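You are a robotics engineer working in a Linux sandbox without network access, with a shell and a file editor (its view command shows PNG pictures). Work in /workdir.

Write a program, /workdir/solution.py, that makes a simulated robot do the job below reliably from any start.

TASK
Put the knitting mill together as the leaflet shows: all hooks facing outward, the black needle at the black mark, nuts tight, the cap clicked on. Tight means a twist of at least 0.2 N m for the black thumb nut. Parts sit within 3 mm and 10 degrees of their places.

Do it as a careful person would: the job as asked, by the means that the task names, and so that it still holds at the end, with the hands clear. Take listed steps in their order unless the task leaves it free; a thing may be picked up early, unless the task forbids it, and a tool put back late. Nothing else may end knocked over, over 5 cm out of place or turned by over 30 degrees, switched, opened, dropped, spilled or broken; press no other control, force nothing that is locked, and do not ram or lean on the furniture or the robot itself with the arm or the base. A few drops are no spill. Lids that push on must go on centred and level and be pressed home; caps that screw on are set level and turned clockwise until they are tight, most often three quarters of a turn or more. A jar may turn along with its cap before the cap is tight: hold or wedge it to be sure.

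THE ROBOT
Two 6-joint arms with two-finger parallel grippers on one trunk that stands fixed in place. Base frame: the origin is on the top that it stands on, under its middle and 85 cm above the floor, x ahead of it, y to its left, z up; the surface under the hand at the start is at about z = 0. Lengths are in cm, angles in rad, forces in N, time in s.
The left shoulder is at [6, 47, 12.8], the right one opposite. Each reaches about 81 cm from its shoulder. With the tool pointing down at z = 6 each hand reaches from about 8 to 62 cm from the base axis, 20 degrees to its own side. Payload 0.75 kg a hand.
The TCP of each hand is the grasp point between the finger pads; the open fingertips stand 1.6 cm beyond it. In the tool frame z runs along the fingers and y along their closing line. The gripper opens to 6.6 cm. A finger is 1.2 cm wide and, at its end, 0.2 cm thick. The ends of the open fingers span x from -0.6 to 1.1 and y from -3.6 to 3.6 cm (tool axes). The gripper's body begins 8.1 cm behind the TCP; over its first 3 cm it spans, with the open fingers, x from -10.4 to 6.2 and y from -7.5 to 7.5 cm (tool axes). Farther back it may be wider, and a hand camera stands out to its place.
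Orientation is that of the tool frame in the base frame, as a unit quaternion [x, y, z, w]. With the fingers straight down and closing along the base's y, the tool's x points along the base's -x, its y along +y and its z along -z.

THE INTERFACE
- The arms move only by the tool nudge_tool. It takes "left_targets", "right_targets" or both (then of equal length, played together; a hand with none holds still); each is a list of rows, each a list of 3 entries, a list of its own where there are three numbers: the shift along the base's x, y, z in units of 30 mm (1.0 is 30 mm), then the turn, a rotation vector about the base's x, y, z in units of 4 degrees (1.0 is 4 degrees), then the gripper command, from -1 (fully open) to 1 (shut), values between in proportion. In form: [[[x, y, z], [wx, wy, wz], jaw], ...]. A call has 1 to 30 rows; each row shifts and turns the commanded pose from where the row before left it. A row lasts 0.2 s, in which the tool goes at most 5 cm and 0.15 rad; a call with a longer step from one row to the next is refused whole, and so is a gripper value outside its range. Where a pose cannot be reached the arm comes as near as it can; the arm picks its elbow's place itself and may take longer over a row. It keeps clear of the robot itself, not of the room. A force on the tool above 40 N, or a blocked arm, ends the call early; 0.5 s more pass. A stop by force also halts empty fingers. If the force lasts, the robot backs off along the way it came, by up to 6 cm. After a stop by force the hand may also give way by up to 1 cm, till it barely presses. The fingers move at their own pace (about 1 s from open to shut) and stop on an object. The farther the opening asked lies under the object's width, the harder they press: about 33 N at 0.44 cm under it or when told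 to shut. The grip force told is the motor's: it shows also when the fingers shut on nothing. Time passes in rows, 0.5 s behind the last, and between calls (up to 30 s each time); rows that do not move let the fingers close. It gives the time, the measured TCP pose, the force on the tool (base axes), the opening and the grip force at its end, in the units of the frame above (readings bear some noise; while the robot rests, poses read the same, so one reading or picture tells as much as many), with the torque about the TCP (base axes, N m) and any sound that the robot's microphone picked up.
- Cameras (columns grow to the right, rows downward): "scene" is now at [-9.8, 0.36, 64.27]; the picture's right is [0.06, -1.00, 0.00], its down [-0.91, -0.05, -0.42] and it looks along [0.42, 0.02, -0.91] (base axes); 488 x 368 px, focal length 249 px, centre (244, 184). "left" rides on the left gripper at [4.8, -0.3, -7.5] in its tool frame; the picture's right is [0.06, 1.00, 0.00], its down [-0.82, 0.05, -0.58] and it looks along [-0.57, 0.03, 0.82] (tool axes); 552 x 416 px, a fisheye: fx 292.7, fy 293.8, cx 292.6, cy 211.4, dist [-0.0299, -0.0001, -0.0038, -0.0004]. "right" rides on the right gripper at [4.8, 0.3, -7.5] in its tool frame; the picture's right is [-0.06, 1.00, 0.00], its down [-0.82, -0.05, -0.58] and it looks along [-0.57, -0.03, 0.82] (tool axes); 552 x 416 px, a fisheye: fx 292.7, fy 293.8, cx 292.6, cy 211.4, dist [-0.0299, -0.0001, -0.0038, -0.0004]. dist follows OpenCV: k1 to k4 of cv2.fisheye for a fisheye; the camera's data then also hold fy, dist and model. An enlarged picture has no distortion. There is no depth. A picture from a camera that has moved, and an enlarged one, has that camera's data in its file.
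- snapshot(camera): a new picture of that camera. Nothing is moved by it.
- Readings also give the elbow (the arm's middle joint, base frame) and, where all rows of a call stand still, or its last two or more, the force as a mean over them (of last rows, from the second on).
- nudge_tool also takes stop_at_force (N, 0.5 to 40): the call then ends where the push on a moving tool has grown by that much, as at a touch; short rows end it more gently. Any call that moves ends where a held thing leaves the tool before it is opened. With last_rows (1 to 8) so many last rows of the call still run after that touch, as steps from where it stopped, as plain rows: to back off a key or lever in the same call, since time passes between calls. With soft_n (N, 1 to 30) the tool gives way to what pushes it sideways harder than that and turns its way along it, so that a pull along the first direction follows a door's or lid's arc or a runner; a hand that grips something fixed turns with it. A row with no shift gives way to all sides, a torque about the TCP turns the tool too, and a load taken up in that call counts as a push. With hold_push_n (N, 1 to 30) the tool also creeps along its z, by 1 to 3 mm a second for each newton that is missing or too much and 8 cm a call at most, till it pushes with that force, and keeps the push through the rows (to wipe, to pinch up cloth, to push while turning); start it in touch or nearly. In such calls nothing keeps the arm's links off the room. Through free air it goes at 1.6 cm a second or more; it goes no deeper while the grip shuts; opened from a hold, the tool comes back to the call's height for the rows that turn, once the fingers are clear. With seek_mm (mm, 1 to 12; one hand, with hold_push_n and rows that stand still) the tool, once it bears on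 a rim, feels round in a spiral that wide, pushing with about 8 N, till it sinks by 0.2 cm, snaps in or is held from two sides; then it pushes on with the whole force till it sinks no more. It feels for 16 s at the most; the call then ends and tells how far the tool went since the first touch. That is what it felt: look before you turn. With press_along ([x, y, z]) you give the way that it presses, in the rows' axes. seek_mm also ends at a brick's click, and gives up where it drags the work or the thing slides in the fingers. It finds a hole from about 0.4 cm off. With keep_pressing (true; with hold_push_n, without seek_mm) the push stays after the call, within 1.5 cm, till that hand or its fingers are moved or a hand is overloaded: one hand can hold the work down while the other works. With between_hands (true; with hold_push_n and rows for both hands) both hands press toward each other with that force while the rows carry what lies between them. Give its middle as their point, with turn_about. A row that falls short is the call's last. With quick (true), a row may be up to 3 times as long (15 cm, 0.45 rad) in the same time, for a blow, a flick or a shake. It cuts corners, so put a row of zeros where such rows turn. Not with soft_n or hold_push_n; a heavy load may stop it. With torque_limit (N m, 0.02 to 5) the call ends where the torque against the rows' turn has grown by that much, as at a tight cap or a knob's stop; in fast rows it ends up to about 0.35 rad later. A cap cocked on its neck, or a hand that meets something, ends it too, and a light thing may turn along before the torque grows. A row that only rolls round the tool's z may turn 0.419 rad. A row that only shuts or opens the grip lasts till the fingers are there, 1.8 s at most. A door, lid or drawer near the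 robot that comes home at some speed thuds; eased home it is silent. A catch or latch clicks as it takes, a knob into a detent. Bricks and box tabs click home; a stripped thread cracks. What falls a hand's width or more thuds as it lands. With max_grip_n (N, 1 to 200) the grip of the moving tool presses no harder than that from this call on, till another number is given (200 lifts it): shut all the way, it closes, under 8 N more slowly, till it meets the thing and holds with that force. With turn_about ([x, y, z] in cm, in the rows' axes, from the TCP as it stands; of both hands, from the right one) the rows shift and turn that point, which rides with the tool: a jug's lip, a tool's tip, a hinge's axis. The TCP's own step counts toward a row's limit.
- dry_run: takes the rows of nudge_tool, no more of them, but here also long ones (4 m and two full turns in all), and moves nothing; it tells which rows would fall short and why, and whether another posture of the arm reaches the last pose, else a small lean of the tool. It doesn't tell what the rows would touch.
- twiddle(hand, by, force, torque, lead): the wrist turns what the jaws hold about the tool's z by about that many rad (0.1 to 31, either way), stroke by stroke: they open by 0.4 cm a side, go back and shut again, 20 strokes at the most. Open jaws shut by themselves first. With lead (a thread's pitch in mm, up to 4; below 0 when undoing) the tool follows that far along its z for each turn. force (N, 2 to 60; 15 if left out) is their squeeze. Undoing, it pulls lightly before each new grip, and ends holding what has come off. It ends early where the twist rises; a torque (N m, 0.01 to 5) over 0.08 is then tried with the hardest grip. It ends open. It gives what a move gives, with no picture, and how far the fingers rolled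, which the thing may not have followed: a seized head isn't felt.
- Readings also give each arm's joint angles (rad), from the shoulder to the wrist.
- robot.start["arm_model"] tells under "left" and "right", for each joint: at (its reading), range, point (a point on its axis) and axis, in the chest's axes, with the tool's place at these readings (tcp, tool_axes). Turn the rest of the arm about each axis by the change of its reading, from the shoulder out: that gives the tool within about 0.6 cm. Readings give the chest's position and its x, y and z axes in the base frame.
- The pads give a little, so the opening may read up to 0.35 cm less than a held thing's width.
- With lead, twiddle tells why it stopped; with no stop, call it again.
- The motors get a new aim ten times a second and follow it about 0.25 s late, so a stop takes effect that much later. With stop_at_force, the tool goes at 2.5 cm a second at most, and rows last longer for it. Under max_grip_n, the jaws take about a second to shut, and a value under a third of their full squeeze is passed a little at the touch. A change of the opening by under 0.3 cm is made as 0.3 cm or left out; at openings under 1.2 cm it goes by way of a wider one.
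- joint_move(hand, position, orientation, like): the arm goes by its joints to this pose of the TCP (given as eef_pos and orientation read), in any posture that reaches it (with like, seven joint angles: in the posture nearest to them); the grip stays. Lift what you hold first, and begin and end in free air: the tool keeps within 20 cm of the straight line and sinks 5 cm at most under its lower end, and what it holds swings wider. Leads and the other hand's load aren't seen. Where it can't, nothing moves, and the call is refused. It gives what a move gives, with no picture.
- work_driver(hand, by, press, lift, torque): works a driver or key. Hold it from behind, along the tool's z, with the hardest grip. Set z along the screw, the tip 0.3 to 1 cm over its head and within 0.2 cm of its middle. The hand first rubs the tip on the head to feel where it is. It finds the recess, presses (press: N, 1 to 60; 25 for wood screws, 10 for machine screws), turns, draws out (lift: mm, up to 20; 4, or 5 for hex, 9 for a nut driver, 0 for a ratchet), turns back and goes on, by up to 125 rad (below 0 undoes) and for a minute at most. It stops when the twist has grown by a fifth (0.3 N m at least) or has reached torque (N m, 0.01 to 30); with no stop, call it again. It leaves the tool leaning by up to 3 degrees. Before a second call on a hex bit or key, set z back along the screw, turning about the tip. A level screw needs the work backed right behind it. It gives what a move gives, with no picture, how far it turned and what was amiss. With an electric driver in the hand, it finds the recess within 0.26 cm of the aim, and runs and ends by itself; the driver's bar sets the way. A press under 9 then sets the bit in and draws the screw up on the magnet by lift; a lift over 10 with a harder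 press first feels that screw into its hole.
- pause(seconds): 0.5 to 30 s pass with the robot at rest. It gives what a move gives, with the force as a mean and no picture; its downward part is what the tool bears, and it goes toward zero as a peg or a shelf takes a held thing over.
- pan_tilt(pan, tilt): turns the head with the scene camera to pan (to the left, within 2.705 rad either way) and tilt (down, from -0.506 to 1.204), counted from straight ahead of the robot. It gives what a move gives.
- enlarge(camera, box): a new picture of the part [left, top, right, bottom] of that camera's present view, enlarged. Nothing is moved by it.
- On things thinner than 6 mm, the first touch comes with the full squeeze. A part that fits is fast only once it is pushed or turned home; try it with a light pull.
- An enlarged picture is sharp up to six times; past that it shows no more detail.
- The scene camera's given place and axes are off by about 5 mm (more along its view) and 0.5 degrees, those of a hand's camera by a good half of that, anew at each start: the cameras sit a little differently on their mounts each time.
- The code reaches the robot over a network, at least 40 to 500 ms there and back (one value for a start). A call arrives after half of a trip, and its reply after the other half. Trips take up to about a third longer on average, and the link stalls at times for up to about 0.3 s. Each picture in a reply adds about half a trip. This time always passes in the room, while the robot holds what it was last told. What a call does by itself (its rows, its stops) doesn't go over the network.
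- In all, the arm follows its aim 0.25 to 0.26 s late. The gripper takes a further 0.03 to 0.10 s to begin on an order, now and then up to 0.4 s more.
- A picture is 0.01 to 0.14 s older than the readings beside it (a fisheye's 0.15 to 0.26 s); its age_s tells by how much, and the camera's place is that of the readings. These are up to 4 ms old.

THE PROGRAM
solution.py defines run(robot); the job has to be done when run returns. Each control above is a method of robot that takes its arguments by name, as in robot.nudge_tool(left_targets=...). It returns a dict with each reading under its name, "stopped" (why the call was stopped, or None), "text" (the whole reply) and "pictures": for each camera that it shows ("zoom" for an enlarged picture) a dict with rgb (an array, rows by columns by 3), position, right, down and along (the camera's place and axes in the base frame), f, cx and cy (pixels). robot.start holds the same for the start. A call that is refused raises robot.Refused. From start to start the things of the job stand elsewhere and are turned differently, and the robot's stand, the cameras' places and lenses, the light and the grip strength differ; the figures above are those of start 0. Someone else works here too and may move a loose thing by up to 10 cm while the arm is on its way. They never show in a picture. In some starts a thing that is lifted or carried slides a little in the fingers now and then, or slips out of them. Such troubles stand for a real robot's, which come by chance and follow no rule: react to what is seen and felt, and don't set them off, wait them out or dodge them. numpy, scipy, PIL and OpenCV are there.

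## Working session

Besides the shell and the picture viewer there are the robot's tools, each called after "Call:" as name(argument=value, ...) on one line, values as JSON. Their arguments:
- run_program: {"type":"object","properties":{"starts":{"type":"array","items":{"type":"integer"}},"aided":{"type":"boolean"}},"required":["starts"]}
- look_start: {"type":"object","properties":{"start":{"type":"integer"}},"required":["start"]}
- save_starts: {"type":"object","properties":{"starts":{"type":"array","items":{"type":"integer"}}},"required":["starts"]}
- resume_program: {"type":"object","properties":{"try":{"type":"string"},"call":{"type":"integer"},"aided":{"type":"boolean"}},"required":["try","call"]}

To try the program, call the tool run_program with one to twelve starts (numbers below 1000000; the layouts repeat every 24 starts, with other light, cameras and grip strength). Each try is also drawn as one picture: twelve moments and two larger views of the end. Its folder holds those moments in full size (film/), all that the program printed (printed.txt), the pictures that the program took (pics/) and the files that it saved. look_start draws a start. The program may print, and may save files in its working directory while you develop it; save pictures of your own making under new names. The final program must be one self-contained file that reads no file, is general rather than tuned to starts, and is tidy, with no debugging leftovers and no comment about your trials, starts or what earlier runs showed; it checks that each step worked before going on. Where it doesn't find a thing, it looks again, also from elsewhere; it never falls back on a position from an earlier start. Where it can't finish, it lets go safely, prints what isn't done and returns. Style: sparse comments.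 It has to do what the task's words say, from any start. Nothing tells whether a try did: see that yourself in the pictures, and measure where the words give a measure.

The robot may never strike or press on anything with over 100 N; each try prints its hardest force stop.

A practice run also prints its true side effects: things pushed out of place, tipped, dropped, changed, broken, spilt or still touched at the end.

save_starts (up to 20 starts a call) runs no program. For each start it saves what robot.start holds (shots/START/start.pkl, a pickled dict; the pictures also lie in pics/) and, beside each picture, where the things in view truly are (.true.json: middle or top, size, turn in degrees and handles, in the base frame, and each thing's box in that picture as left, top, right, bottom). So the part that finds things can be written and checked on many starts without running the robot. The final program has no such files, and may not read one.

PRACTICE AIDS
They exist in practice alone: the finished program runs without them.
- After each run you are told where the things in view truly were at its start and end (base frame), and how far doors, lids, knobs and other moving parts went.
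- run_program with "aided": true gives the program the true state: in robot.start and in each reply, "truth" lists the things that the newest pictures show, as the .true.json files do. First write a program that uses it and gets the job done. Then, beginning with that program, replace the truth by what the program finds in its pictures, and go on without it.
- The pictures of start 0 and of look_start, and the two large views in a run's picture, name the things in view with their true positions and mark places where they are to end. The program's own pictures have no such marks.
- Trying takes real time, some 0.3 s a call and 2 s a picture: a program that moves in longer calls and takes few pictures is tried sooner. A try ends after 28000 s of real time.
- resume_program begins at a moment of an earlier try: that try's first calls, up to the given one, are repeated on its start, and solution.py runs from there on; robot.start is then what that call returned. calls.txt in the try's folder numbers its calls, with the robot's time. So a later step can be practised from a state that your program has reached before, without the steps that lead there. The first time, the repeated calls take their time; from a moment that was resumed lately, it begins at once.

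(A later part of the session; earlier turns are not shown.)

View /workdir/runs/046_start60/film.png

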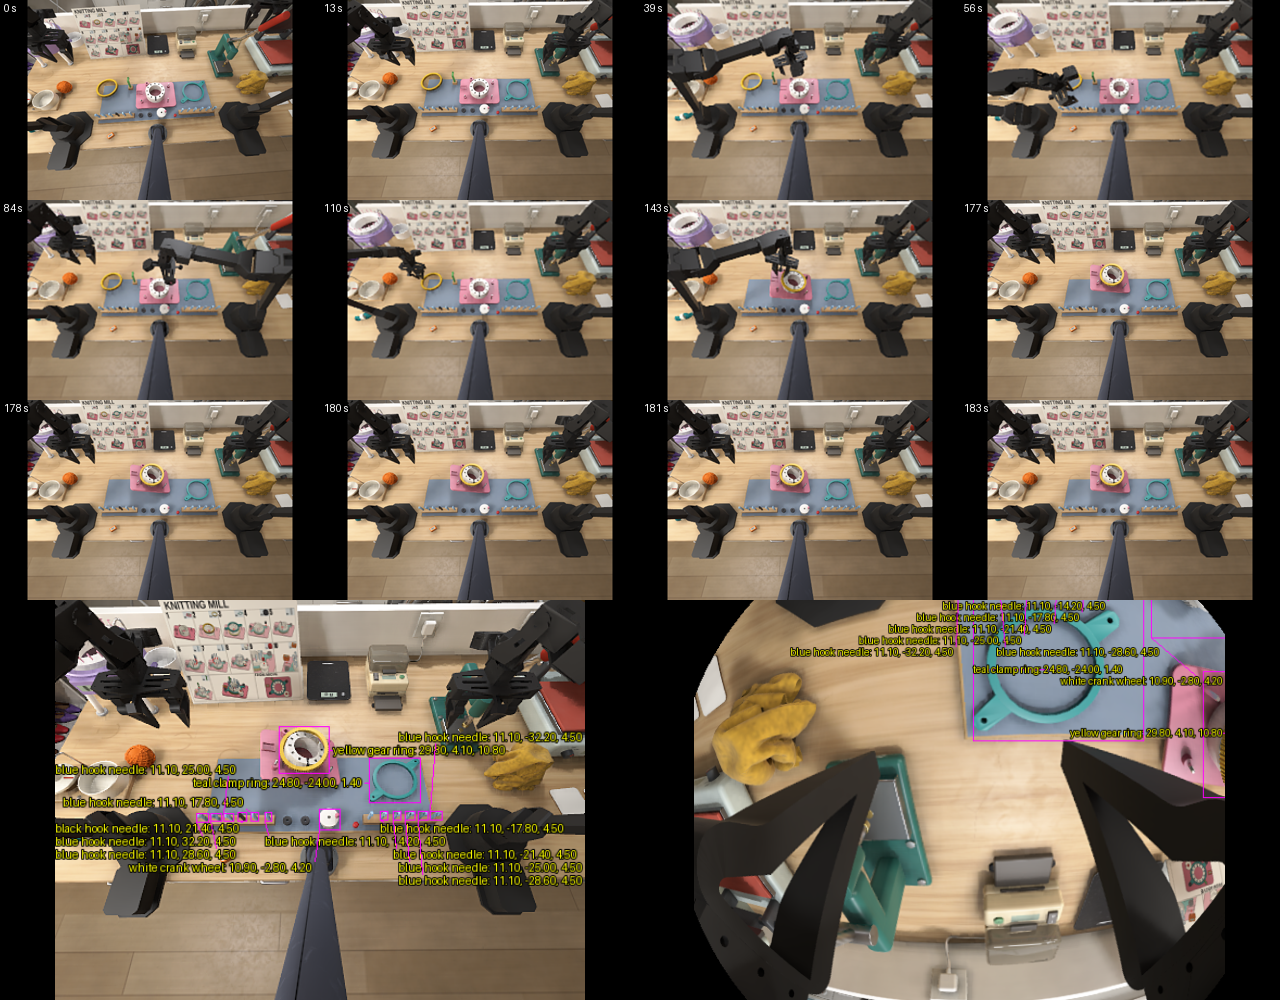

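```bash
cd /workdir; wc -l src/*.py; cat src/h_work.py
```

```text
  106 src/a_geom.py
  303 src/b_vision.py
  199 src/c_kit.py
  296 src/d_arm.py
  206 src/e_find.py
  243 src/f_bench.py
  103 src/g_plan.py
  425 src/h_work.py
 1881 total
# ---------------------------------------------------------------- the work

TWISTS = 0.29, 0.27, 0.25, 0.21  # N m beyond the wrist's own friction that count as tight, grip by grip
THREAD = 12 * np.pi  # rad from the thread's start down to the lug
SLACK = 0.25  # cm by which a part may read short of its seat
NUDGES = [(0, 0), (0, 0), *(0.13 * radial(a * DEG)[:2] for a in (0, 180, 90, 270))]


class Fitter(Bench):

    def __init__(self, robot):
        super().__init__(robot)
        self.plan, self.gripped, self.held = None, None, None

    def choose(self, seat):
        """The plan for a seat: straight there if possible, else by way of a stand or a free spot."""
        def loose():
            free = sorted((p for p in self.pieces if p.part is seat.part and p.seat is None), key=lambda p: p.middle[1])
            return [p for p in self.pieces if p.seat is seat] or free

        if not loose() and not self.search(seat.part):
            raise Trouble(f"no {seat.part.name} is to be seen")
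        found = []
        for places, limit in ((lambda p: [seat], 2.5), (lambda p: stands(self, p), 6),
                              (lambda p: free_spots(self, p, seat), np.inf)):
            for piece in loose():
                seats = places(piece)
                found = sorted(found + (plans(self, piece, piece.T, seats) if seats else []), key=lambda plan: plan.cost)
                while found and found[0].cost < limit:
                    plan = found.pop(0)
                    tool = plan.start @ plan.grasp.T
                    plan.arm.jaw = plan.grasp.opening
                    if tool[0, 3] > 16 or not plan.arm.meets_robot(*self.route(plan.arm, plan.arm.true(), tool)):
                        self.tried.append(plan)
                        return plan
                    say("  meets robot")  #D
        raise Trouble(f"no grip is found for the {seat.part.name}")

    def close_look(self, arm, part, T, also=()):
        view = arm.look(np.concatenate([put(T, part.corners), *also]), 3.5)
        keep(view, part.name, arm, T0=T, mill=self.mill)  #D
        return view

    def standing(self, view, piece, starts, prior):
        """Fits a piece in its hole, turned if it clearly is; on the mill a needle's hook is too faint to tell."""
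        part, others = piece.part, self.things(piece)
        fit = best_fit([view], part, starts, prior, others)
        keys = part.keys[1:] if part is GREEN or piece.holder is RACK else []
        rivals = [best_fit([view], part, [fit.T @ key], prior, others) for key in keys]
        say("   margin", [round(float(fit.score - r.score), 2) for r in rivals])  #D
        return max([fit] + rivals, key=lambda rival: rival.score + 0.05 * (rival is fit))

    def inspect(self, arm, piece, T):
        """Where the hand's camera shows a piece that should lie at T."""
        part, others = piece.part, self.things(piece)
        view = self.close_look(arm, part, T)
        if piece.holder is RACK:
            fit = self.standing(view, piece, [T], spread([0.12, 0.12, 0.05], [0.7, 0.7, 2], pivot=6 * Z))
        elif piece.holder is MILL:
            fit = self.standing(view, piece, [T], spread([0.08, 0.08, 0.05], [2.5, 2.5, 2], pivot=Z))
        else:
            fit = self.fit_loose(view, part, [T], others, 0.5)
            if fit.score < 0.88 and part.radius > 3:
                middle = pose(put(T, part.middle))
                leaning = [moved(middle, np.r_[0, 0, 0, radial(a * DEG) * 20 * DEG]) @ inv(middle) @ T for a in range(0, 360, 60)]
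                rival = self.fit_loose(view, part, leaning, others, 0.5)
                say("  leaning %.2f against %.2f" % (rival.score, fit.score))  #D
                fit = rival if rival.score > fit.score + 0.05 else fit
            fit = self.set_down(view, part, fit.T, others, 8)
            for starts in candidates(view, part, others)[:1] if fit.score < 0.8 else ():
                rival = self.set_down(view, part, self.fit_loose(view, part, starts, others).T, others, 25)
                say("  rival %.2f against %.2f" % (rival.score, fit.score))  #D
                rival.T = min((rival.T @ turn for turn in part.turns), key=lambda S: norm(gap(T, S)))
                fit = rival if rival.score > max(fit.score + 0.05, 0.62) else fit
        say("  inspect %.2f %.2f %.2f" % (fit.score, fit.share, fit.cover), wrel(T, fit.T))  #D
        if fit.score < 0.4:
            self.pieces.remove(piece)
            raise Trouble(f"the {part.name} is not where it was")
        return fit.T

    def take(self, plan):
        """Grips and lifts the piece; tells whether it lay as planned."""
        arm, piece, grasp = plan.arm, plan.piece, plan.grasp
        self.travel(arm, raised(plan.start @ grasp.T, HOVER))
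        piece.T = self.inspect(arm, piece, plan.start)
        off, tool = gap(plan.start, piece.T), piece.T @ grasp.T
        if (norm(off[:2]) > 0.8 or norm(off[3:5]) > 8 * DEG or abs(off[5]) > 20 * DEG
                or not arm.reaches(tool, raised(tool, HOVER))):
            return False
        plan.start = piece.T
        arm.sink(raised(tool, 0.6), 0.9, 0.12, tries=3)
        arm.go(tool, speed=0.5, free=False, still=2)
        say("  at grasp", wrel(tool, arm.true()))  #D
        if arm.true()[2, 3] > tool[2, 3] + 0.35:
            raise Trouble(f"the fingers did not get round the {piece.part.name}")
        width = arm.grip(0, 200)
        say("  width", width, wrel(tool, arm.true()))  #D
        if not grasp.width - 0.4 < width < grasp.width + grasp.play + 0.3:
            raise Trouble(f"the {piece.part.name} was missed")
        centre = pose(grasp.centre)
        nominal = inv(grasp.T) @ centre
        self.gripped = moved(nominal, gap(nominal, inv(arm.true()) @ piece.T @ centre) * [1, 0, 1, 0, 1, 0]) @ inv(centre)
        piece.holder, piece.seat, self.plan, self.held = arm, None, plan, self.gripped
        arm.go(raised(tool, 2.6), speed=0.6, free=False)
        self.still_held()
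        return True

    def still_held(self):
        if self.plan.arm.width < self.plan.grasp.width - 0.45:
            raise Trouble(f"the {self.plan.piece.part.name} slipped from the fingers")

    def see_held(self, plan, view):
        """Measures the piece's pose in the hand: as it was gripped, unless it has clearly slid."""
        piece, tool = plan.piece, plan.arm.true()
        T, others = tool @ self.gripped, self.things(piece)
        lever, swivel = T[:3, :3] @ plan.grasp.centre, 5 if piece.part in (YELLOW, THUMB_NUT) else 1.2
        pivot = pose(T[:3, 3] + lever, tool[:3, :3])
        slides = [pivot @ pose([x, 0, z], rot(Y * a * DEG)) @ inv(pivot) @ T
                  for x, z, a in ((0, 0, 0), (0, 0.4, 0), (0.3, 0, 0), (-0.3, 0, 0), (0, 0, 7), (0, 0, -7))]
        fit = best_fit([view], piece.part, [T], spread([0.1, 0.06, 0.1], [0.5, 2, swivel], tool, lever), others)
        slid = best_fit([view], piece.part, slides, spread([0.3, 0.06, 0.4], [0.5, 7, swivel], tool, lever), others, T)
        say("  in hand %.2f %.2f" % (fit.score, fit.share), rel(T, fit.T), "slid %.2f" % slid.score, rel(T, slid.T), "width", plan.arm.width)  #D
        if slid.score > fit.score + 0.08:
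            fit, self.gripped = slid, inv(tool) @ slid.T
        piece.T, self.held = fit.T, inv(tool) @ fit.T

    def aim(self, plan):
        """Looks at the mill and at what the hand holds; gives the pose that the piece is to get."""
        arm, piece, seat = plan.arm, plan.piece, plan.seat
        self.still_held()
        views = [arm.look()]
        keep(views[0], "wide", arm, mill=self.mill, T0=arm.true() @ self.held)  #D
        if piece.part not in (YELLOW, TEAL):
            mouth = put(self.mill @ seat.T, disc(1.6, seat.entry, seat.entry, 8))
            views.append(self.close_look(arm, piece.part, arm.true() @ self.held, [mouth]))
        piece.T = arm.true() @ self.held
        mill = self.see_mill(arm, *views)
        self.see_held(plan, views[-1])
        if seat.T[2, 3] < BOARD + 1:
            return self.mill @ seat.T @ plan.turn
        if mill is None or norm(gap(self.mill @ seat.T, mill @ seat.T)[:3]) > 0.7:
            raise Trouble("the mill is not where it was")
        if seat.landmark is not None:
            shape, T = seat.landmark
            shift, clarity = align(views[-1], shape, mill @ T, [(piece.part.shape, piece.T)])
            say("   landmark %.2f" % clarity, shift * 10)  #D
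            keep(views[-1], "landmark", arm, T0=piece.T, mill=mill, seat=piece.part.name, L=mill @ T)  #D
            mill = moved(mill, shift * (clarity > 1.15))
        return mill @ seat.T @ plan.turn

    def lower(self, arm, end, start, stop):
        """Takes the held piece down by stages between two heights over the end; gives the height that it got to."""
        above = np.inf
        for height in [*np.arange(start, stop + 0.3, -1.1), *(stop - 0.3 * np.arange(4))]:
            ran = arm.go(raised(end, height) @ inv(self.held), speed=0.5, free=False, still=2)
            before, above = above, (arm.true() @ self.held)[2, 3] - end[2, 3]
            say("   lower %.2f" % height, wrel(end, arm.true() @ self.held), arm.reply[arm.side + "_wrist_force"], sounds(arm))  #D
            stuck = not ran or (above - height > 0.45 and before - above < 0.15)
            if stuck or (height < stop and above < stop + SLACK):
                break
        self.still_held()
        return above

    def wiggle(self, arm, end, above, stop):
        """Works a piece on that has caught part way; drawn up, it would jam and lift the mill."""
        back = heading(gap(arm.true() @ self.held, end))
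        for turn, way in itertools.product((0, 0.6, -0.6), (0, 90, -90, 180)):
            aside = moved(end, np.r_[0.1 * radial(back + way * DEG), 0, 0, turn * DEG])
            say("  wiggle", turn, way)  #D
            arm.go(raised(aside, above + 0.15) @ inv(self.held), speed=0.5, free=False, still=2)
            above = self.lower(arm, aside, above - 0.35, stop)
            if above < stop + SLACK:
                return True
        return False

    def insert(self, plan):
        """Brings the held piece into its seat; gives its pose there and whether it was felt to get down."""
        arm, seat, part = plan.arm, plan.seat, plan.piece.part
        end = self.mill @ seat.T @ plan.turn
        self.travel(arm, raised(end, seat.entry + seat.lookout) @ inv(self.held), put(self.held, part.corners), plan.piece)
        for nudge in NUDGES:
            end = moved(self.aim(plan), nudge)
            if part is THUMB_NUT and (tilt(plan.piece.T) > 5 * DEG or norm(self.held[:2, 3]) > 0.3):
                raise Trouble("the nut sits askew in the fingers")
            points = put(self.held, [-7 * X, 7 * X] if part is TEAL else [0 * X])
            arm.sink(raised(end, seat.entry + 0.3) @ inv(self.held), 0.5, 0.06, points)
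            above = self.lower(arm, end, seat.entry - 0.25, seat.release)
            if above < seat.release + SLACK:
                return end, True
            if above < seat.entry - 0.4:
                return end, self.wiggle(arm, end, above, seat.release)
            keep(arm.look(put(end, disc(1, seat.entry, seat.entry, 8)), 3), "stuck", arm, T0=arm.true() @ self.held, mill=end @ inv(seat.T @ plan.turn))  #D
            arm.go(raised(end, seat.entry + seat.lookout + 0.4) @ inv(self.held), speed=0.8, free=False, still=3)
        raise Trouble(f"the {part.name} does not go in")

    def let_go(self, arm):
        tool = arm.true()
        arm.ease()
        arm.grip(min(OPEN, arm.width + 0.85))
        back = tool @ pose(-HOVER * Z)
        if arm.reaches(back):
            arm.go(back, speed=1.0, free=False, still=2)

    def clicked(self):
        return self.sounds[-1:] == ["snap"]

    def click_on(self, arm, piece):
        """Presses on the cap with the shut fingers, harder by steps, until it is heard to snap on."""
        points = self.obstacles(piece)
        turn = min(RED.turns, key=lambda turn: stance_cost(self, arm, piece.T @ turn @ PRESS, 0, HOVER, points))
        for _ in range(3):
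            if self.clicked():
                return
            arm.jaw = 2.5
            self.travel(arm, raised(piece.T @ turn @ PRESS, 2.0), but=piece)
            self.see_mill(arm, arm.look())
            seen = self.check(arm, piece)
            tool = moved(piece.T @ turn @ PRESS, gap(piece.T, seen)[:2])
            arm.grip(0)
            arm.sink(raised(tool, 0.5), 0.5, 0.08)
            for force in range(0, 80, 4):
                if not arm.go(tool, speed=0.3, free=False, still=3, push=force):
                    break
                say("   press", force, wrel(tool, arm.true()), arm.reply[arm.side + "_wrist_force"])  #D
                if self.clicked() or arm.reply[arm.side + "_wrist_force"][2] > 33 or gap(tool, arm.true())[2] < -0.4:
                    break
            arm.ease()
            arm.go(raised(tool, 2.0), speed=1.0, free=False, still=2)
        if not self.clicked():
            print("The cap was pressed hard but not heard to click.")

    def carry(self, plan):
        """Takes the held piece to the plan's seat; a nut is started on its thread and stays in the fingers."""
        arm, piece, seat = plan.arm, plan.piece, plan.seat
        if piece.part is RED:
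            self.sounds.clear()
        piece.T, down = self.insert(plan)
        self.plan = None
        piece.holder = MILL if seat.T[2, 3] > BOARD + 1 else RACK if seat.entry else None
        piece.seat = seat if seat in SEATS else None
        if piece.part is THUMB_NUT:
            arm.roll(1.5, 0.2)
            arm.ease()
            piece.turned = 1.5
        else:
            self.let_go(arm)
        return down

    def check(self, arm, piece, slack=0.7):
        """Makes sure that a piece is down on its seat and faces the right way; gives its pose as seen."""
        view = self.close_look(arm, piece.part, piece.T)
        starts = [raised(piece.T, z) for z in np.arange(0, piece.seat.entry + 0.3, 0.8)]
        fit = self.standing(view, piece, starts, spread([0.08, 0.08, 0.3], [1.5, 1.5, 3]))
        say("  check %.2f %.2f %.2f" % (fit.score, fit.share, fit.cover), wrel(piece.T, fit.T))  #D
        off = gap(piece.T, fit.T)
        proud = off[2] > slack and piece.part is not YELLOW  # the clamp ring takes that one down
        if fit.cover < 0.3 or proud or abs(off[5]) > 45 * DEG:
            piece.T, piece.sits = fit.T, False
            raise Trouble(f"the {piece.part.name} is not on its seat")
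        return fit.T

    def centre_on(self, arm, piece, pad, clearance):
        """Brings the open fingers round a nut on its stud, pad cm along them and clearance above the lug."""
        T = raised(self.mill @ piece.seat.T, 0.6 * max(0, 1 - piece.turned / THREAD))
        tool = arm.true()
        under = moved(T, gap(T, tool)[:2])
        places = [T, under, *(moved(under, 0.35 * radial(a * DEG)) for a in range(0, 360, 60))]
        starts = [place @ spin(a * DEG) for a in (-10, 0, 10) for place in places]
        fit = best_fit([self.close_look(arm, THUMB_NUT, T)], THUMB_NUT, starts, spread([0.3, 0.3, 0.1], [0.5, 0.5, 15]),
                       self.things(piece))
        say("  centre %.2f %.2f %.2f" % (fit.score, fit.share, fit.cover), wrel(T, fit.T), wrel(tool, fit.T)[:2])  #D
        if fit.share < 0.2:
            raise Trouble("the nut is not on its stud")
        place = [*fit.T[:2, 3], piece.seat.T[2, 3] + 1.5 + clearance]
        goal = hand_pose(place, heading(-tool[:3, 0]) / DEG) @ pose(-pad * X)
        if norm(gap(tool, goal)[:2]) > 0.08 or abs(gap(tool, goal)[2]) > 0.15:
            arm.go(raised(goal, 0.6), speed=1.0)
            arm.sink(goal, 0.3, 0.07, tries=3)
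            arm.ease()
        return goal

    def run_down(self, arm, piece):
        """Turns a nut stroke by stroke until the twist rises or the fingers slide round it."""
        tool = None
        for stroke in range(12):
            arm.grip(4.1)
            look = stroke % 3 == 0 or norm(gap(tool, arm.true())[:3]) > 0.25
            arm.roll(-2.8 - arm.q[5] * arm.spin, still=3 * look)
            if look:
                tool = self.centre_on(arm, piece, 0.0, 0.6)
            width = arm.grip(0, 20)
            if width < 2.3:
                raise Trouble("the nut was missed")
            before, fast = arm.q[5], np.clip(THREAD - 2 - piece.turned, 0, 5.6)
            ran = all(arm.roll(angle, step, torque_limit=limit)
                      for angle, step, limit in ((fast, 0.4, 0.2), (min(5.6 - fast, 3.2), 0.1, 0.12)) if angle > 0.05)
            piece.turned += abs(arm.q[5] - before)
            self.st(arm, "roll %.1f" % piece.turned, tool)  #D
            slid = arm.width < width - 0.04 or norm(gap(tool, arm.true())[:2]) > 0.3
            if not ran or (slid and piece.turned > THREAD - 1):
                return
            arm.drag.append(arm.reply[arm.side + "_torque"][2])
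        raise Trouble("the nut does not come to rest on the lug")

    def cinch(self, arm, piece):
        """Turns a nut on in small steps with the hardest grip; gives the greatest twist that it took."""
        arm.grip(4.1)
        arm.roll(-1.5 - arm.q[5] * arm.spin, still=3)
        tool = self.centre_on(arm, piece, 0.35, 0.35)
        width, torques, twist = arm.grip(0, 200), [], 0.0
        while len(torques) < 30 and twist < TWISTS[0] and arm.width > max(width - 0.06, 2.3):
            arm.roll(0.03, still=3)
            self.st(arm, "fine", tool)  #D
            torques.append(arm.reply[arm.side + "_torque"][2])
            if len(torques) >= 3:
                twist = max(twist, np.mean(torques[-3:]) - np.mean(arm.drag))
            if len(torques) > 9 and twist < 0.07:
                break
        piece.turned += 0.03 * len(torques)
        arm.roll(-0.03)
        say("  twist %.2f drag %.2f" % (twist, np.mean(arm.drag)))  #D
        return twist

    def tighten(self, arm, piece):
        if arm in self.parked:
            arm.jaw = 4.1
            self.travel(arm, hand_pose(put(self.mill @ piece.seat.T, 4 * Z), -70 * arm.sign), but=piece)
        twist = 0.0
        for enough in TWISTS:
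            if twist < 0.07:
                self.run_down(arm, piece)
            twist = max(twist, self.cinch(arm, piece))
            if twist >= enough:
                arm.grip(3.0)
                self.let_go(arm)
                return
        raise Trouble("the nut does not get tight")

    def st(self, arm, tag, tool):  #D
        say("    ", tag, "q6 %.3f lag %.3f" % (arm.q[5], arm.aim[5] - arm.q[5]), wrel(tool, arm.true())[:3], arm.reply[arm.side + "_wrist_force"], arm.reply[arm.side + "_torque"][2], arm.width, sounds(arm))  #D

    def work_on(self, seat):
        """One go at a seat."""
        piece = next((p for p in self.pieces if p.seat is seat and p.sits), None)
        arm = min(self.arms, key=lambda arm: norm(put(self.mill, seat.T[:3, 3]) - arm.points[0]))
        if piece is None:
            plan = self.choose(seat)
            arm, piece = plan.arm, plan.piece
            say("==", SEATS.index(seat), seat.part.name, arm.side, "cost %.2f" % plan.cost, "t", self.robot.t, "call", self.robot.n, "staged" * (plan.seat is not seat), "yaw/lean", [(round(heading(-T[:3, 0]) / DEG), round(180 - tilt(T) / DEG)) for T in (plan.start @ plan.grasp.T, self.mill @ plan.seat.T @ plan.turn @ plan.grasp.T)])  #D
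            if not self.take(plan):
                return
            down = self.carry(plan)
            if plan.seat is not seat:
                return
            piece.sits = True
            if seat.part is not THUMB_NUT:
                self.check(arm, piece, 0.7 if down else SLACK)
        if seat.part is RED:
            self.click_on(arm, piece)
        if seat.part is THUMB_NUT:
            self.tighten(arm, piece)
            self.track_mill()
        piece.home, self.tried = True, []

    def put_back(self):
        """Sets down what a hand still holds where it was taken, and opens the hands."""
        plan = self.plan
        if plan is not None and plan.arm.width > plan.grasp.width - 0.45:
            arm, tool = plan.arm, plan.start @ inv(self.held)
            self.travel(arm, raised(tool, HOVER), put(self.held, plan.piece.part.corners), plan.piece)
            arm.sink(raised(tool, 2.3), 0.5, 0.06, put(self.held, [0 * X]))
            self.lower(arm, plan.start, 1.7, 0)
        self.plan = None
        for arm in self.arms:
            if arm not in self.parked:
                self.let_go(arm)

    def open_seats(self):
        done = [piece.seat for piece in self.pieces if piece.home]
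        return [seat for seat in SEATS if seat not in done]

    def take_stock(self):
        self.put_back()
        self.track_mill()
        self.review()
        self.survey()

    def prepare(self):
        self.find_mill()
        self.survey()
        for arm in self.arms:
            self.calibrate(arm)

    def assemble(self):
        goes, sure = dict.fromkeys(SEATS, 0), True
        while self.open_seats():
            seat = self.open_seats()[0]
            checkpoint(self, SEATS.index(seat))  #D
            goes[seat] += 1 if sure else 0.5
            if goes[seat] > 13:
                raise Trouble(f"the {seat.part.name} could not be fitted")
            try:
                if sure:
                    self.work_on(seat)
                if not sure or not self.open_seats():
                    self.take_stock()
                sure = True
            except Trouble as trouble:
                say("!!", trouble, "t", self.robot.t, "call", self.robot.n, [sounds(a) for a in self.arms])  #D
                self.tried += self.tried[-1:] * 2 * sure
                sure = False


def run(robot):
    fitter = Fitter(robot)
    try:
        fitter.prepare()
        fitter.assemble()
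    except Trouble as trouble:
        print(f"Stopped because {trouble}.")
        with contextlib.suppress(Trouble):
            fitter.put_back()
            fitter.park(*fitter.arms)
    left = [seat.part.name for seat in fitter.open_seats()]
    print("Not fitted: " + ", ".join(left) if left else "The mill is put together.")
```

```bash
cd /workdir; sed -n 60,80p runs/046_start60/calls.txt | cut -c1-260; ls runs/046_start60/film; cat runs/046_start60/printed.txt; cat src/d_arm.py
```

```text
60 124.1 s nudge_tool
61 125.3 s nudge_tool
62 126.5 s nudge_tool
63 127.6 s nudge_tool
64 128.8 s nudge_tool
65 130.0 s nudge_tool
66 131.2 s nudge_tool
67 132.2 s nudge_tool
68 133.6 s nudge_tool
69 135.4 s nudge_tool
70 135.4 s enlarge
71 137.7 s nudge_tool
72 138.7 s nudge_tool
73 139.7 s nudge_tool
74 141.4 s nudge_tool
75 142.7 s nudge_tool
76 143.7 s nudge_tool
77 144.7 s nudge_tool
78 146.5 s nudge_tool
79 147.7 s nudge_tool
80 148.7 s nudge_tool
00_0s.png
01_13s.png
02_39s.png
03_56s.png
04_84s.png
05_110s.png
06_143s.png
07_177s.png
08_178s.png
09_180s.png
10_181s.png
11_183s.png
Traceback (most recent call last):
  File "solution.py", line 1919, in run
    try: body(B,robot)
         ~~~~^^^^^^^^^
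  File "solution.py", line 1951, in body
    B.assemble()
    ~~~~~~~~~~^^
  File "solution.py", line 1857, in assemble
    raise Trouble(f"the {seat.part.name} could not be fitted")
<run_path>.Trouble: the teal clamp ring could not be fitted

# ---------------------------------------------------------------- the arms

FRICTION = np.array([2.5, 14, 4, 3, 3.5, 3]) * 1e-3  # rad by which a moving joint trails its command
GIVE = np.array([1, 4, 1, 0, 0, 0]) * 1e-3  # rad by which it trails for each N m
USUAL_LOAD = np.array([0, 5, 3, 0, 0, 0])


class Arm:
    """One arm, moved in true poses.

    It learns two things as it works: how far the joints, the shoulder and the
    camera truly lie from their readings, and how far the joints trail their commands.
    """

    def __init__(self, robot, side, sounds):
        self.robot, self.side, self.sounds = robot, side, sounds
        start = robot.start
        model = start["arm_model"][side]
        chest = np.subtract(start[side + "_eef_pos"], model["tcp"])
        self.joints = [i for i, axis in enumerate(model["axis"]) if any(axis)]
        self.axes = unit(np.array(model["axis"])[self.joints])
        self.points = np.array(model["point"])[self.joints] + chest
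        self.zero = np.array(model["at"])[self.joints]
        self.limits = np.array(model["range"])[self.joints] + [0.04, -0.04]
        self.limits[[2, 4], 0] = 0.42, 0.25  # clear of the stretched elbow and the straight wrist
        self.tip = pose(model["tcp"] + chest, Rotation.from_matrix(np.transpose(model["tool_axes"])).as_matrix())
        self.sign, self.spin = np.sign(self.points[0, 1]), np.sign(self.axes[5] @ self.tip[:3, 2])
        self.note(start)
        self.whole, self.gain = View(start["pictures"][side]), np.ones(3)
        self.lens = inv(self.tip) @ self.whole.T
        self.jaw, self.drag = OPEN, [0.05]  # drag: the torques read while the wrist turned freely
        # joint offsets, give under load, shoulder's place, camera's shift and turn
        self.errors = np.zeros(21)
        self.error_prior = np.diag(np.r_[np.full(6, 3 * DEG), np.array([1, 1, 2, 8, 4, 1]) * 1e-3,
                                         0.8, 0.8, 0.25, np.full(3, 0.3), np.full(3, 0.4 * DEG)] ** -2.0)
        self.sightings = []
        # command's offset, sag under load, friction, friction under load, local rest
        self.lag = np.r_[np.zeros(12), FRICTION, np.zeros(12)]
        self.lag_cov = np.diag(np.r_[np.zeros(6), np.array([0, 1.5, 3, 6, 6, 0]) * 1e-3, FRICTION / 2,
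                                     np.array([0, 1.5, 1.5, 0, 0, 0]) * 1e-3, np.full(6, 3e-3)] ** 2)
        self.anchor()

    def note(self, reply):
        """Takes the joint angles that agree best with all of the rounded readings."""
        self.reply, self.width = reply, reply[self.side + "_grip_width"]
        self.sounds += re.findall("snap|pop", str(reply.get("heard")))
        told = pose(reply[self.side + "_eef_pos"], Rotation.from_quat(reply[self.side + "_orientation"]).as_matrix())
        q = (np.array(reply[self.side + "_joint angles"])[self.joints] / DEG).round(1) * DEG
        T, J, _ = self.chain(q)
        info = spread(0.015, 0.05)
        self.q = q + np.linalg.solve(J.T @ info @ J + np.eye(6) / (0.03 * DEG) ** 2, J.T @ info @ gap(T, told))

    def anchor(self, doubt=1.0):
        """Starts the record of the command anew, after a call that has moved it on its own."""
        self.command, self.aim = self.chain(self.q)[0], self.q
        self.lag[:6] = self.lag_cov[:6] = self.lag_cov[:, :6] = 0
        self.lag_cov[:6, :6] = np.linalg.inv(spread(0.6 * doubt, 0.7 * doubt))
        LAGLOG.append((self.side, "anchor", self.q, self.reply["text"][-300:]))  #D

    def chain(self, q):
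        """The tool's pose, its Jacobian and a rough gravity torque at each joint."""
        T, axes, points = np.eye(4), [], []
        for axis, point, angle in zip(self.axes, self.points, q - self.zero):
            axes.append(T[:3, :3] @ axis)
            points.append(put(T, point))
            R = rot(axis * angle)
            T = T @ pose(point - R @ point, R)
        T, axes, points = T @ self.tip, np.array(axes), np.array(points)
        mass = np.array([0, 0, 0.7, 0.6, 0.3, 0.8])
        lever = np.array([mass[j:] @ (points[j:] - points[j]) for j in range(6)])
        load = (np.cross(lever, -0.1 * Z) * axes).sum(1)
        return T, np.r_[np.cross(axes, T[:3, 3] - points).T, axes.T], load

    def solve(self, T, q):
        for _ in range(40):
            now, J, _ = self.chain(q)
            step = np.linalg.lstsq(J, gap(now, T), rcond=None)[0]
            q = q + step / max(1, abs(step).max() / 0.4)
            if abs(step).max() < 1e-4:
                return q
        return None

    def bent(self, q):
        return q + self.errors[:6] + self.errors[6:12] * (self.chain(q)[2] - USUAL_LOAD)

    def true(self, q=None):
        return moved(self.chain(self.bent(self.q if q is None else q))[0], self.errors[12:15])

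    def mount(self):
        return moved(self.lens, self.errors[15:])

    def angles(self, T, near=None):
        """The readings at which the tool truly is at T, or None if that is out of reach."""
        if near is None:
            across = T[:2, 3] - self.points[0, :2]
            waist = heading(across) * self.axes[0, 2]
            near = np.array([waist, 0, 1.5, 0, 1.6, 0])
            turned = self.chain(near)[0]
            near[5] = heading(turned[:3, :3].T @ T[:3, 0]) * (self.chain(near)[1][3:, 5] @ turned[:3, 2])
        goal = self.solve(moved(T, -self.errors[12:15]), near)
        if goal is None:
            return None
        q = 2 * goal - self.bent(goal)
        q = wrap(q + goal - self.bent(q))
        return q if (q > self.limits[:, 0]).all() and (q < self.limits[:, 1]).all() else None

    def reaches(self, *poses):
        return all(self.angles(T) is not None for T in poses)

    def aloft(self, T, z):
        """The pose at that height, leaning outward as far as the wrist needs it to."""
        T = at_height(T, z)
        axis = unit(np.cross(T[:3, 3] - self.points[0], Z))
        for lean in range(0, 50, 5):
            leaning = moved(T, np.r_[0, 0, 0, axis * lean * DEG])
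            if self.reaches(leaning):
                return leaning
        return None

    def meets_robot(self, *targets):
        """Whether the robot's shoulder or post is in the way to the last target, or close to it."""
        qs = self.path(targets, 3)
        shoulder, post = (unit((p - targets[-1][:3, 3]) * [1, 1, 0]) for p in (self.points[0], 0))
        qs = [qs[i] for i in np.linspace(0, len(qs) - 1, 16).round().astype(int)[1:]]
        poses = [self.command] + [self.chain(q + self.trail(q, np.zeros(6)) @ self.lag)[0] for q in qs]
        rows = [self.row(gap(a, b)) for a, b in zip(poses, poses[1:])]
        rows += [self.row(np.r_[shift, 0, 0, 0]) for shift in (shoulder, 0.6 * post - shoulder)]
        return "fall short" in self.robot.dry_run(**{self.side + "_targets": rows})["text"]

    def trail(self, q, way):
        T, J, load = self.chain(q)
        offset = np.linalg.inv(J)
        return np.c_[offset[:, :3], offset[:, 3:] @ T[:3, :3], np.diag(load), np.diag(way),
                     np.diag(way * (abs(load) - 5)), np.eye(6)]

    def path(self, targets, speed):
        qs, T0 = [self.q], self.true()
        for T1 in targets:
            q0, q1 = qs[-1], self.angles(T1)
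            if q1 is None:
                raise Trouble(f"the {self.side} hand cannot reach {T1[:3, 3].round(1)}")
            turn = abs(q1 - q0)
            count = int(max(norm(gap(T0, T1)[:3]) / speed, (turn[5] + turn[0]) / 0.1 if turn[5] > 0.3 else 0,
                            norm(gap(T0, T1)[3:]) / 0.1, turn[:5].max() / 0.13)) + 1
            for s in np.arange(1, count + 1) / count:
                blend = q0 + s * (q1 - q0)
                T = pose(T0[:3, 3] + s * (T1[:3, 3] - T0[:3, 3]), self.true(blend)[:3, :3])
                q = self.angles(T, blend)
                qs.append(blend if q is None else q)
            T0 = T1
        return qs

    def row(self, d=np.zeros(6)):
        return [(d[:3] / 3).tolist(), (d[3:] / (4 * DEG)).tolist(), float(np.clip(1 - 2 * self.jaw / OPEN, -1, 1))]

    def send(self, rows, **options):
        for i in range(0, len(rows), 30):
            try:
                self.note(self.robot.nudge_tool(**{self.side + "_targets": rows[i:i + 30]}, **options))
            except self.robot.Refused as refusal:
                self.anchor()
                raise Trouble(f"a move was refused: {refusal}") from refusal
            self.reply.get("heard") and say("   HEARD", self.reply["heard"])  #D
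            if self.reply["stopped"] or "as far as" in self.reply["text"]:
                self.anchor(0.3 if "now the measured" in self.reply["text"] else 1)
                return False
        return True

    def go(self, *targets, speed=3.0, free=True, still=1, push=0.0):
        """Moves along straight lines, pushing down with push N; tells whether the call ran through."""
        qs = self.path(targets, speed)
        centre = self.trail(self.q, np.zeros(6)) @ self.lag
        band = self.trail(self.q, np.ones(6)) @ self.lag - centre
        way = np.clip((self.aim - self.q - centre) / np.maximum(band, 1e-3), -1, 1)
        rows, edge, driven = [], self.q, np.zeros(6, bool)
        for q in qs[1:]:
            going = abs(q - edge) > 5e-4
            way, edge, driven = np.where(going, np.sign(q - edge), way), np.where(going, q, edge), driven | going
            self.aim = q + self.trail(q, way) @ self.lag - GIVE * self.chain(q)[1][2] * push / 100
            T = self.chain(self.aim)[0]
            d = gap(self.command, T)
            parts = int(max(norm(d[:3]) / 4.9, norm(d[3:]) / 0.148)) + 1
            rows += [self.row(d / parts)] * parts
            self.command = T
        before = self.q
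        LAGLOG.append((self.side, self.q, qs, self.aim, way, driven, free))  #D
        if not self.send(rows + [self.row()] * still):
            return False
        LAGLOG[-1] += (self.q,)  #D
        if free:
            self.learn_lag(self.trail(self.q, way)[driven], (self.aim - self.q)[driven], norm(self.q[:5] - before[:5]))
        return True

    def fly(self, *targets):
        if not self.go(*targets, still=3):
            raise Trouble(f"the {self.side} arm was stopped on its way: {self.reply['stopped']}")

    def learn_lag(self, H, seen, travel):
        self.lag_cov[24:, 24:] += np.eye(6) * (0.5e-3 ** 2 + 4e-3 ** 2 * min(travel, 1))
        gain = self.lag_cov @ H.T @ np.linalg.inv(H @ self.lag_cov @ H.T + np.eye(len(H)) * 1.6e-3 ** 2)
        self.lag = self.lag + gain @ (seen - H @ self.lag)
        self.lag_cov = self.lag_cov - gain @ H @ self.lag_cov

    def sink(self, T, start, within, points=((0, 0, 1.2),), tries=5):
        """Comes down to T from start above it, correcting until the tool's points are in line."""
        for height in [start] + [0.0] * tries:
            sunk = min(0.0, self.true()[2, 3] - 0.05 - T[2, 3] - height)
            if not self.go(raised(T, height + max(sunk, -0.2 - height)), speed=1.0, still=2):
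                raise Trouble(f"the {self.side} hand met something on its way down")
            miss = put(self.true(), points) - put(T, points)
            say("    sink", height, (miss * 10).round(1).tolist(), rel(T, self.true())[3:])  #D
            if height == 0 and np.linalg.norm(miss[:, :2], axis=1).max() < within and abs(miss[:, 2].mean()) < 0.25:
                return True
        return False

    def ease(self):
        """Takes the command back to where friction alone holds the arm."""
        self.aim = self.q + self.trail(self.q, np.zeros(6)) @ self.lag
        T = self.chain(self.aim)[0]
        d, self.command = gap(self.command, T), T
        self.send([self.row(d / 2)] * 2)

    def roll(self, angle, step=0.4, still=0, **options):
        """Turns the last joint alone, clockwise as seen from the wrist; tells whether the call ran through."""
        count = int(abs(angle) / step) + 1
        axis = self.command[:3, :3] @ rot(-self.lag[3:6]) @ Z
        d = np.r_[0, 0, 0, axis * angle / count]
        self.command = moved(self.command, d * count)
        self.aim = self.aim + np.eye(6)[5] * angle * self.spin
        return self.send([self.row(d)] * count + [self.row()] * still, **options)

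    def grip(self, width, force=None):
        self.jaw = width
        self.send([self.row()], **({} if force is None else {"max_grip_n": force}))
        return self.width

    def look(self, around=None, zoom=4.0):
        """A picture from the hand's camera, enlarged about some points if they leave room for that."""
        self.whole.T = self.true() @ self.mount()
        box = None if around is None else self.whole.box(around, zoom)
        if box is None or box[2] - box[0] > 0.75 * self.whole.size[0]:
            view = View(self.robot.snapshot(camera=self.side)["pictures"][self.side], self.gain)
        else:
            view = View(self.robot.enlarge(camera=self.side, box=box)["pictures"]["zoom"], self.gain)
        view.q, view.fingers = self.q, fingers(self.width)
        return self.place(view)

    def place(self, view):
        view.tool = self.true(view.q)
        view.T = view.tool @ self.mount()
        view.hands = [(view.fingers, view.tool)]
        return view

    def see_fingers(self, *views):
        """Learns from the fingers' outline where the camera sits on the hand."""
        view = views[0]
        for v in views:
            v.hands = []
        fit = Fit(views, view.fingers, view.tool, spread(0.4, 0.4), reaches=(24, 16, 9, 5, 3, 2))
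        if fit.share > 0.35:
            turn = np.kron(np.eye(2), view.tool[:3, :3])
            cov = np.linalg.inv(turn.T @ fit.info @ turn + spread(5, 20)) + np.linalg.inv(spread(0.03, 0.2))
            self.sightings.append((None, inv(view.T) @ fit.T, np.linalg.inv(cov), np.eye(4)))
            self.refit()
        for v in views:
            self.place(v)
        return fit

    def calibrate(self, view, fit, mill):
        """Takes in where a picture showed the mill."""
        lever = np.eye(6)
        lever[:3, 3:] = np.cross(np.eye(3), fit.T[:3, 3] - view.T[:3, 3]).T
        cov = np.linalg.inv(fit.info + spread(5, 20)) + lever @ np.linalg.inv(spread(0.02, 0.06)) @ lever.T
        self.sightings.append((view.q, inv(view.T) @ fit.T, np.linalg.inv(cov), mill))
        self.refit()
        self.place(view)

    def refit(self):
        for _ in range(3):
            H, pull = self.error_prior.copy(), -self.error_prior @ self.errors
            for q, seen, info, place in self.sightings:
                tool, J = np.eye(4), np.zeros((6, 15))
                if q is not None:
                    tool, joints = self.true(q), self.chain(self.bent(q))[1]
                eye = tool @ self.mount()
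                there, R = eye @ seen, tool[:3, :3]
                if q is not None:
                    joints[:3] += np.cross(joints[3:].T, there[:3, 3] - tool[:3, 3]).T
                    J = np.c_[joints, joints * (self.chain(q)[2] - USUAL_LOAD), np.eye(6, 3)]
                J = np.c_[J, np.r_[R, 0 * R], np.r_[np.cross(R.T, there[:3, 3] - eye[:3, 3]).T, R]]
                miss = gap(there, place)
                info = info / (1 + miss @ info @ miss / 30)
                H, pull = H + J.T @ info @ J, pull + J.T @ info @ miss
            self.errors = self.errors + np.linalg.solve(H, pull)
```

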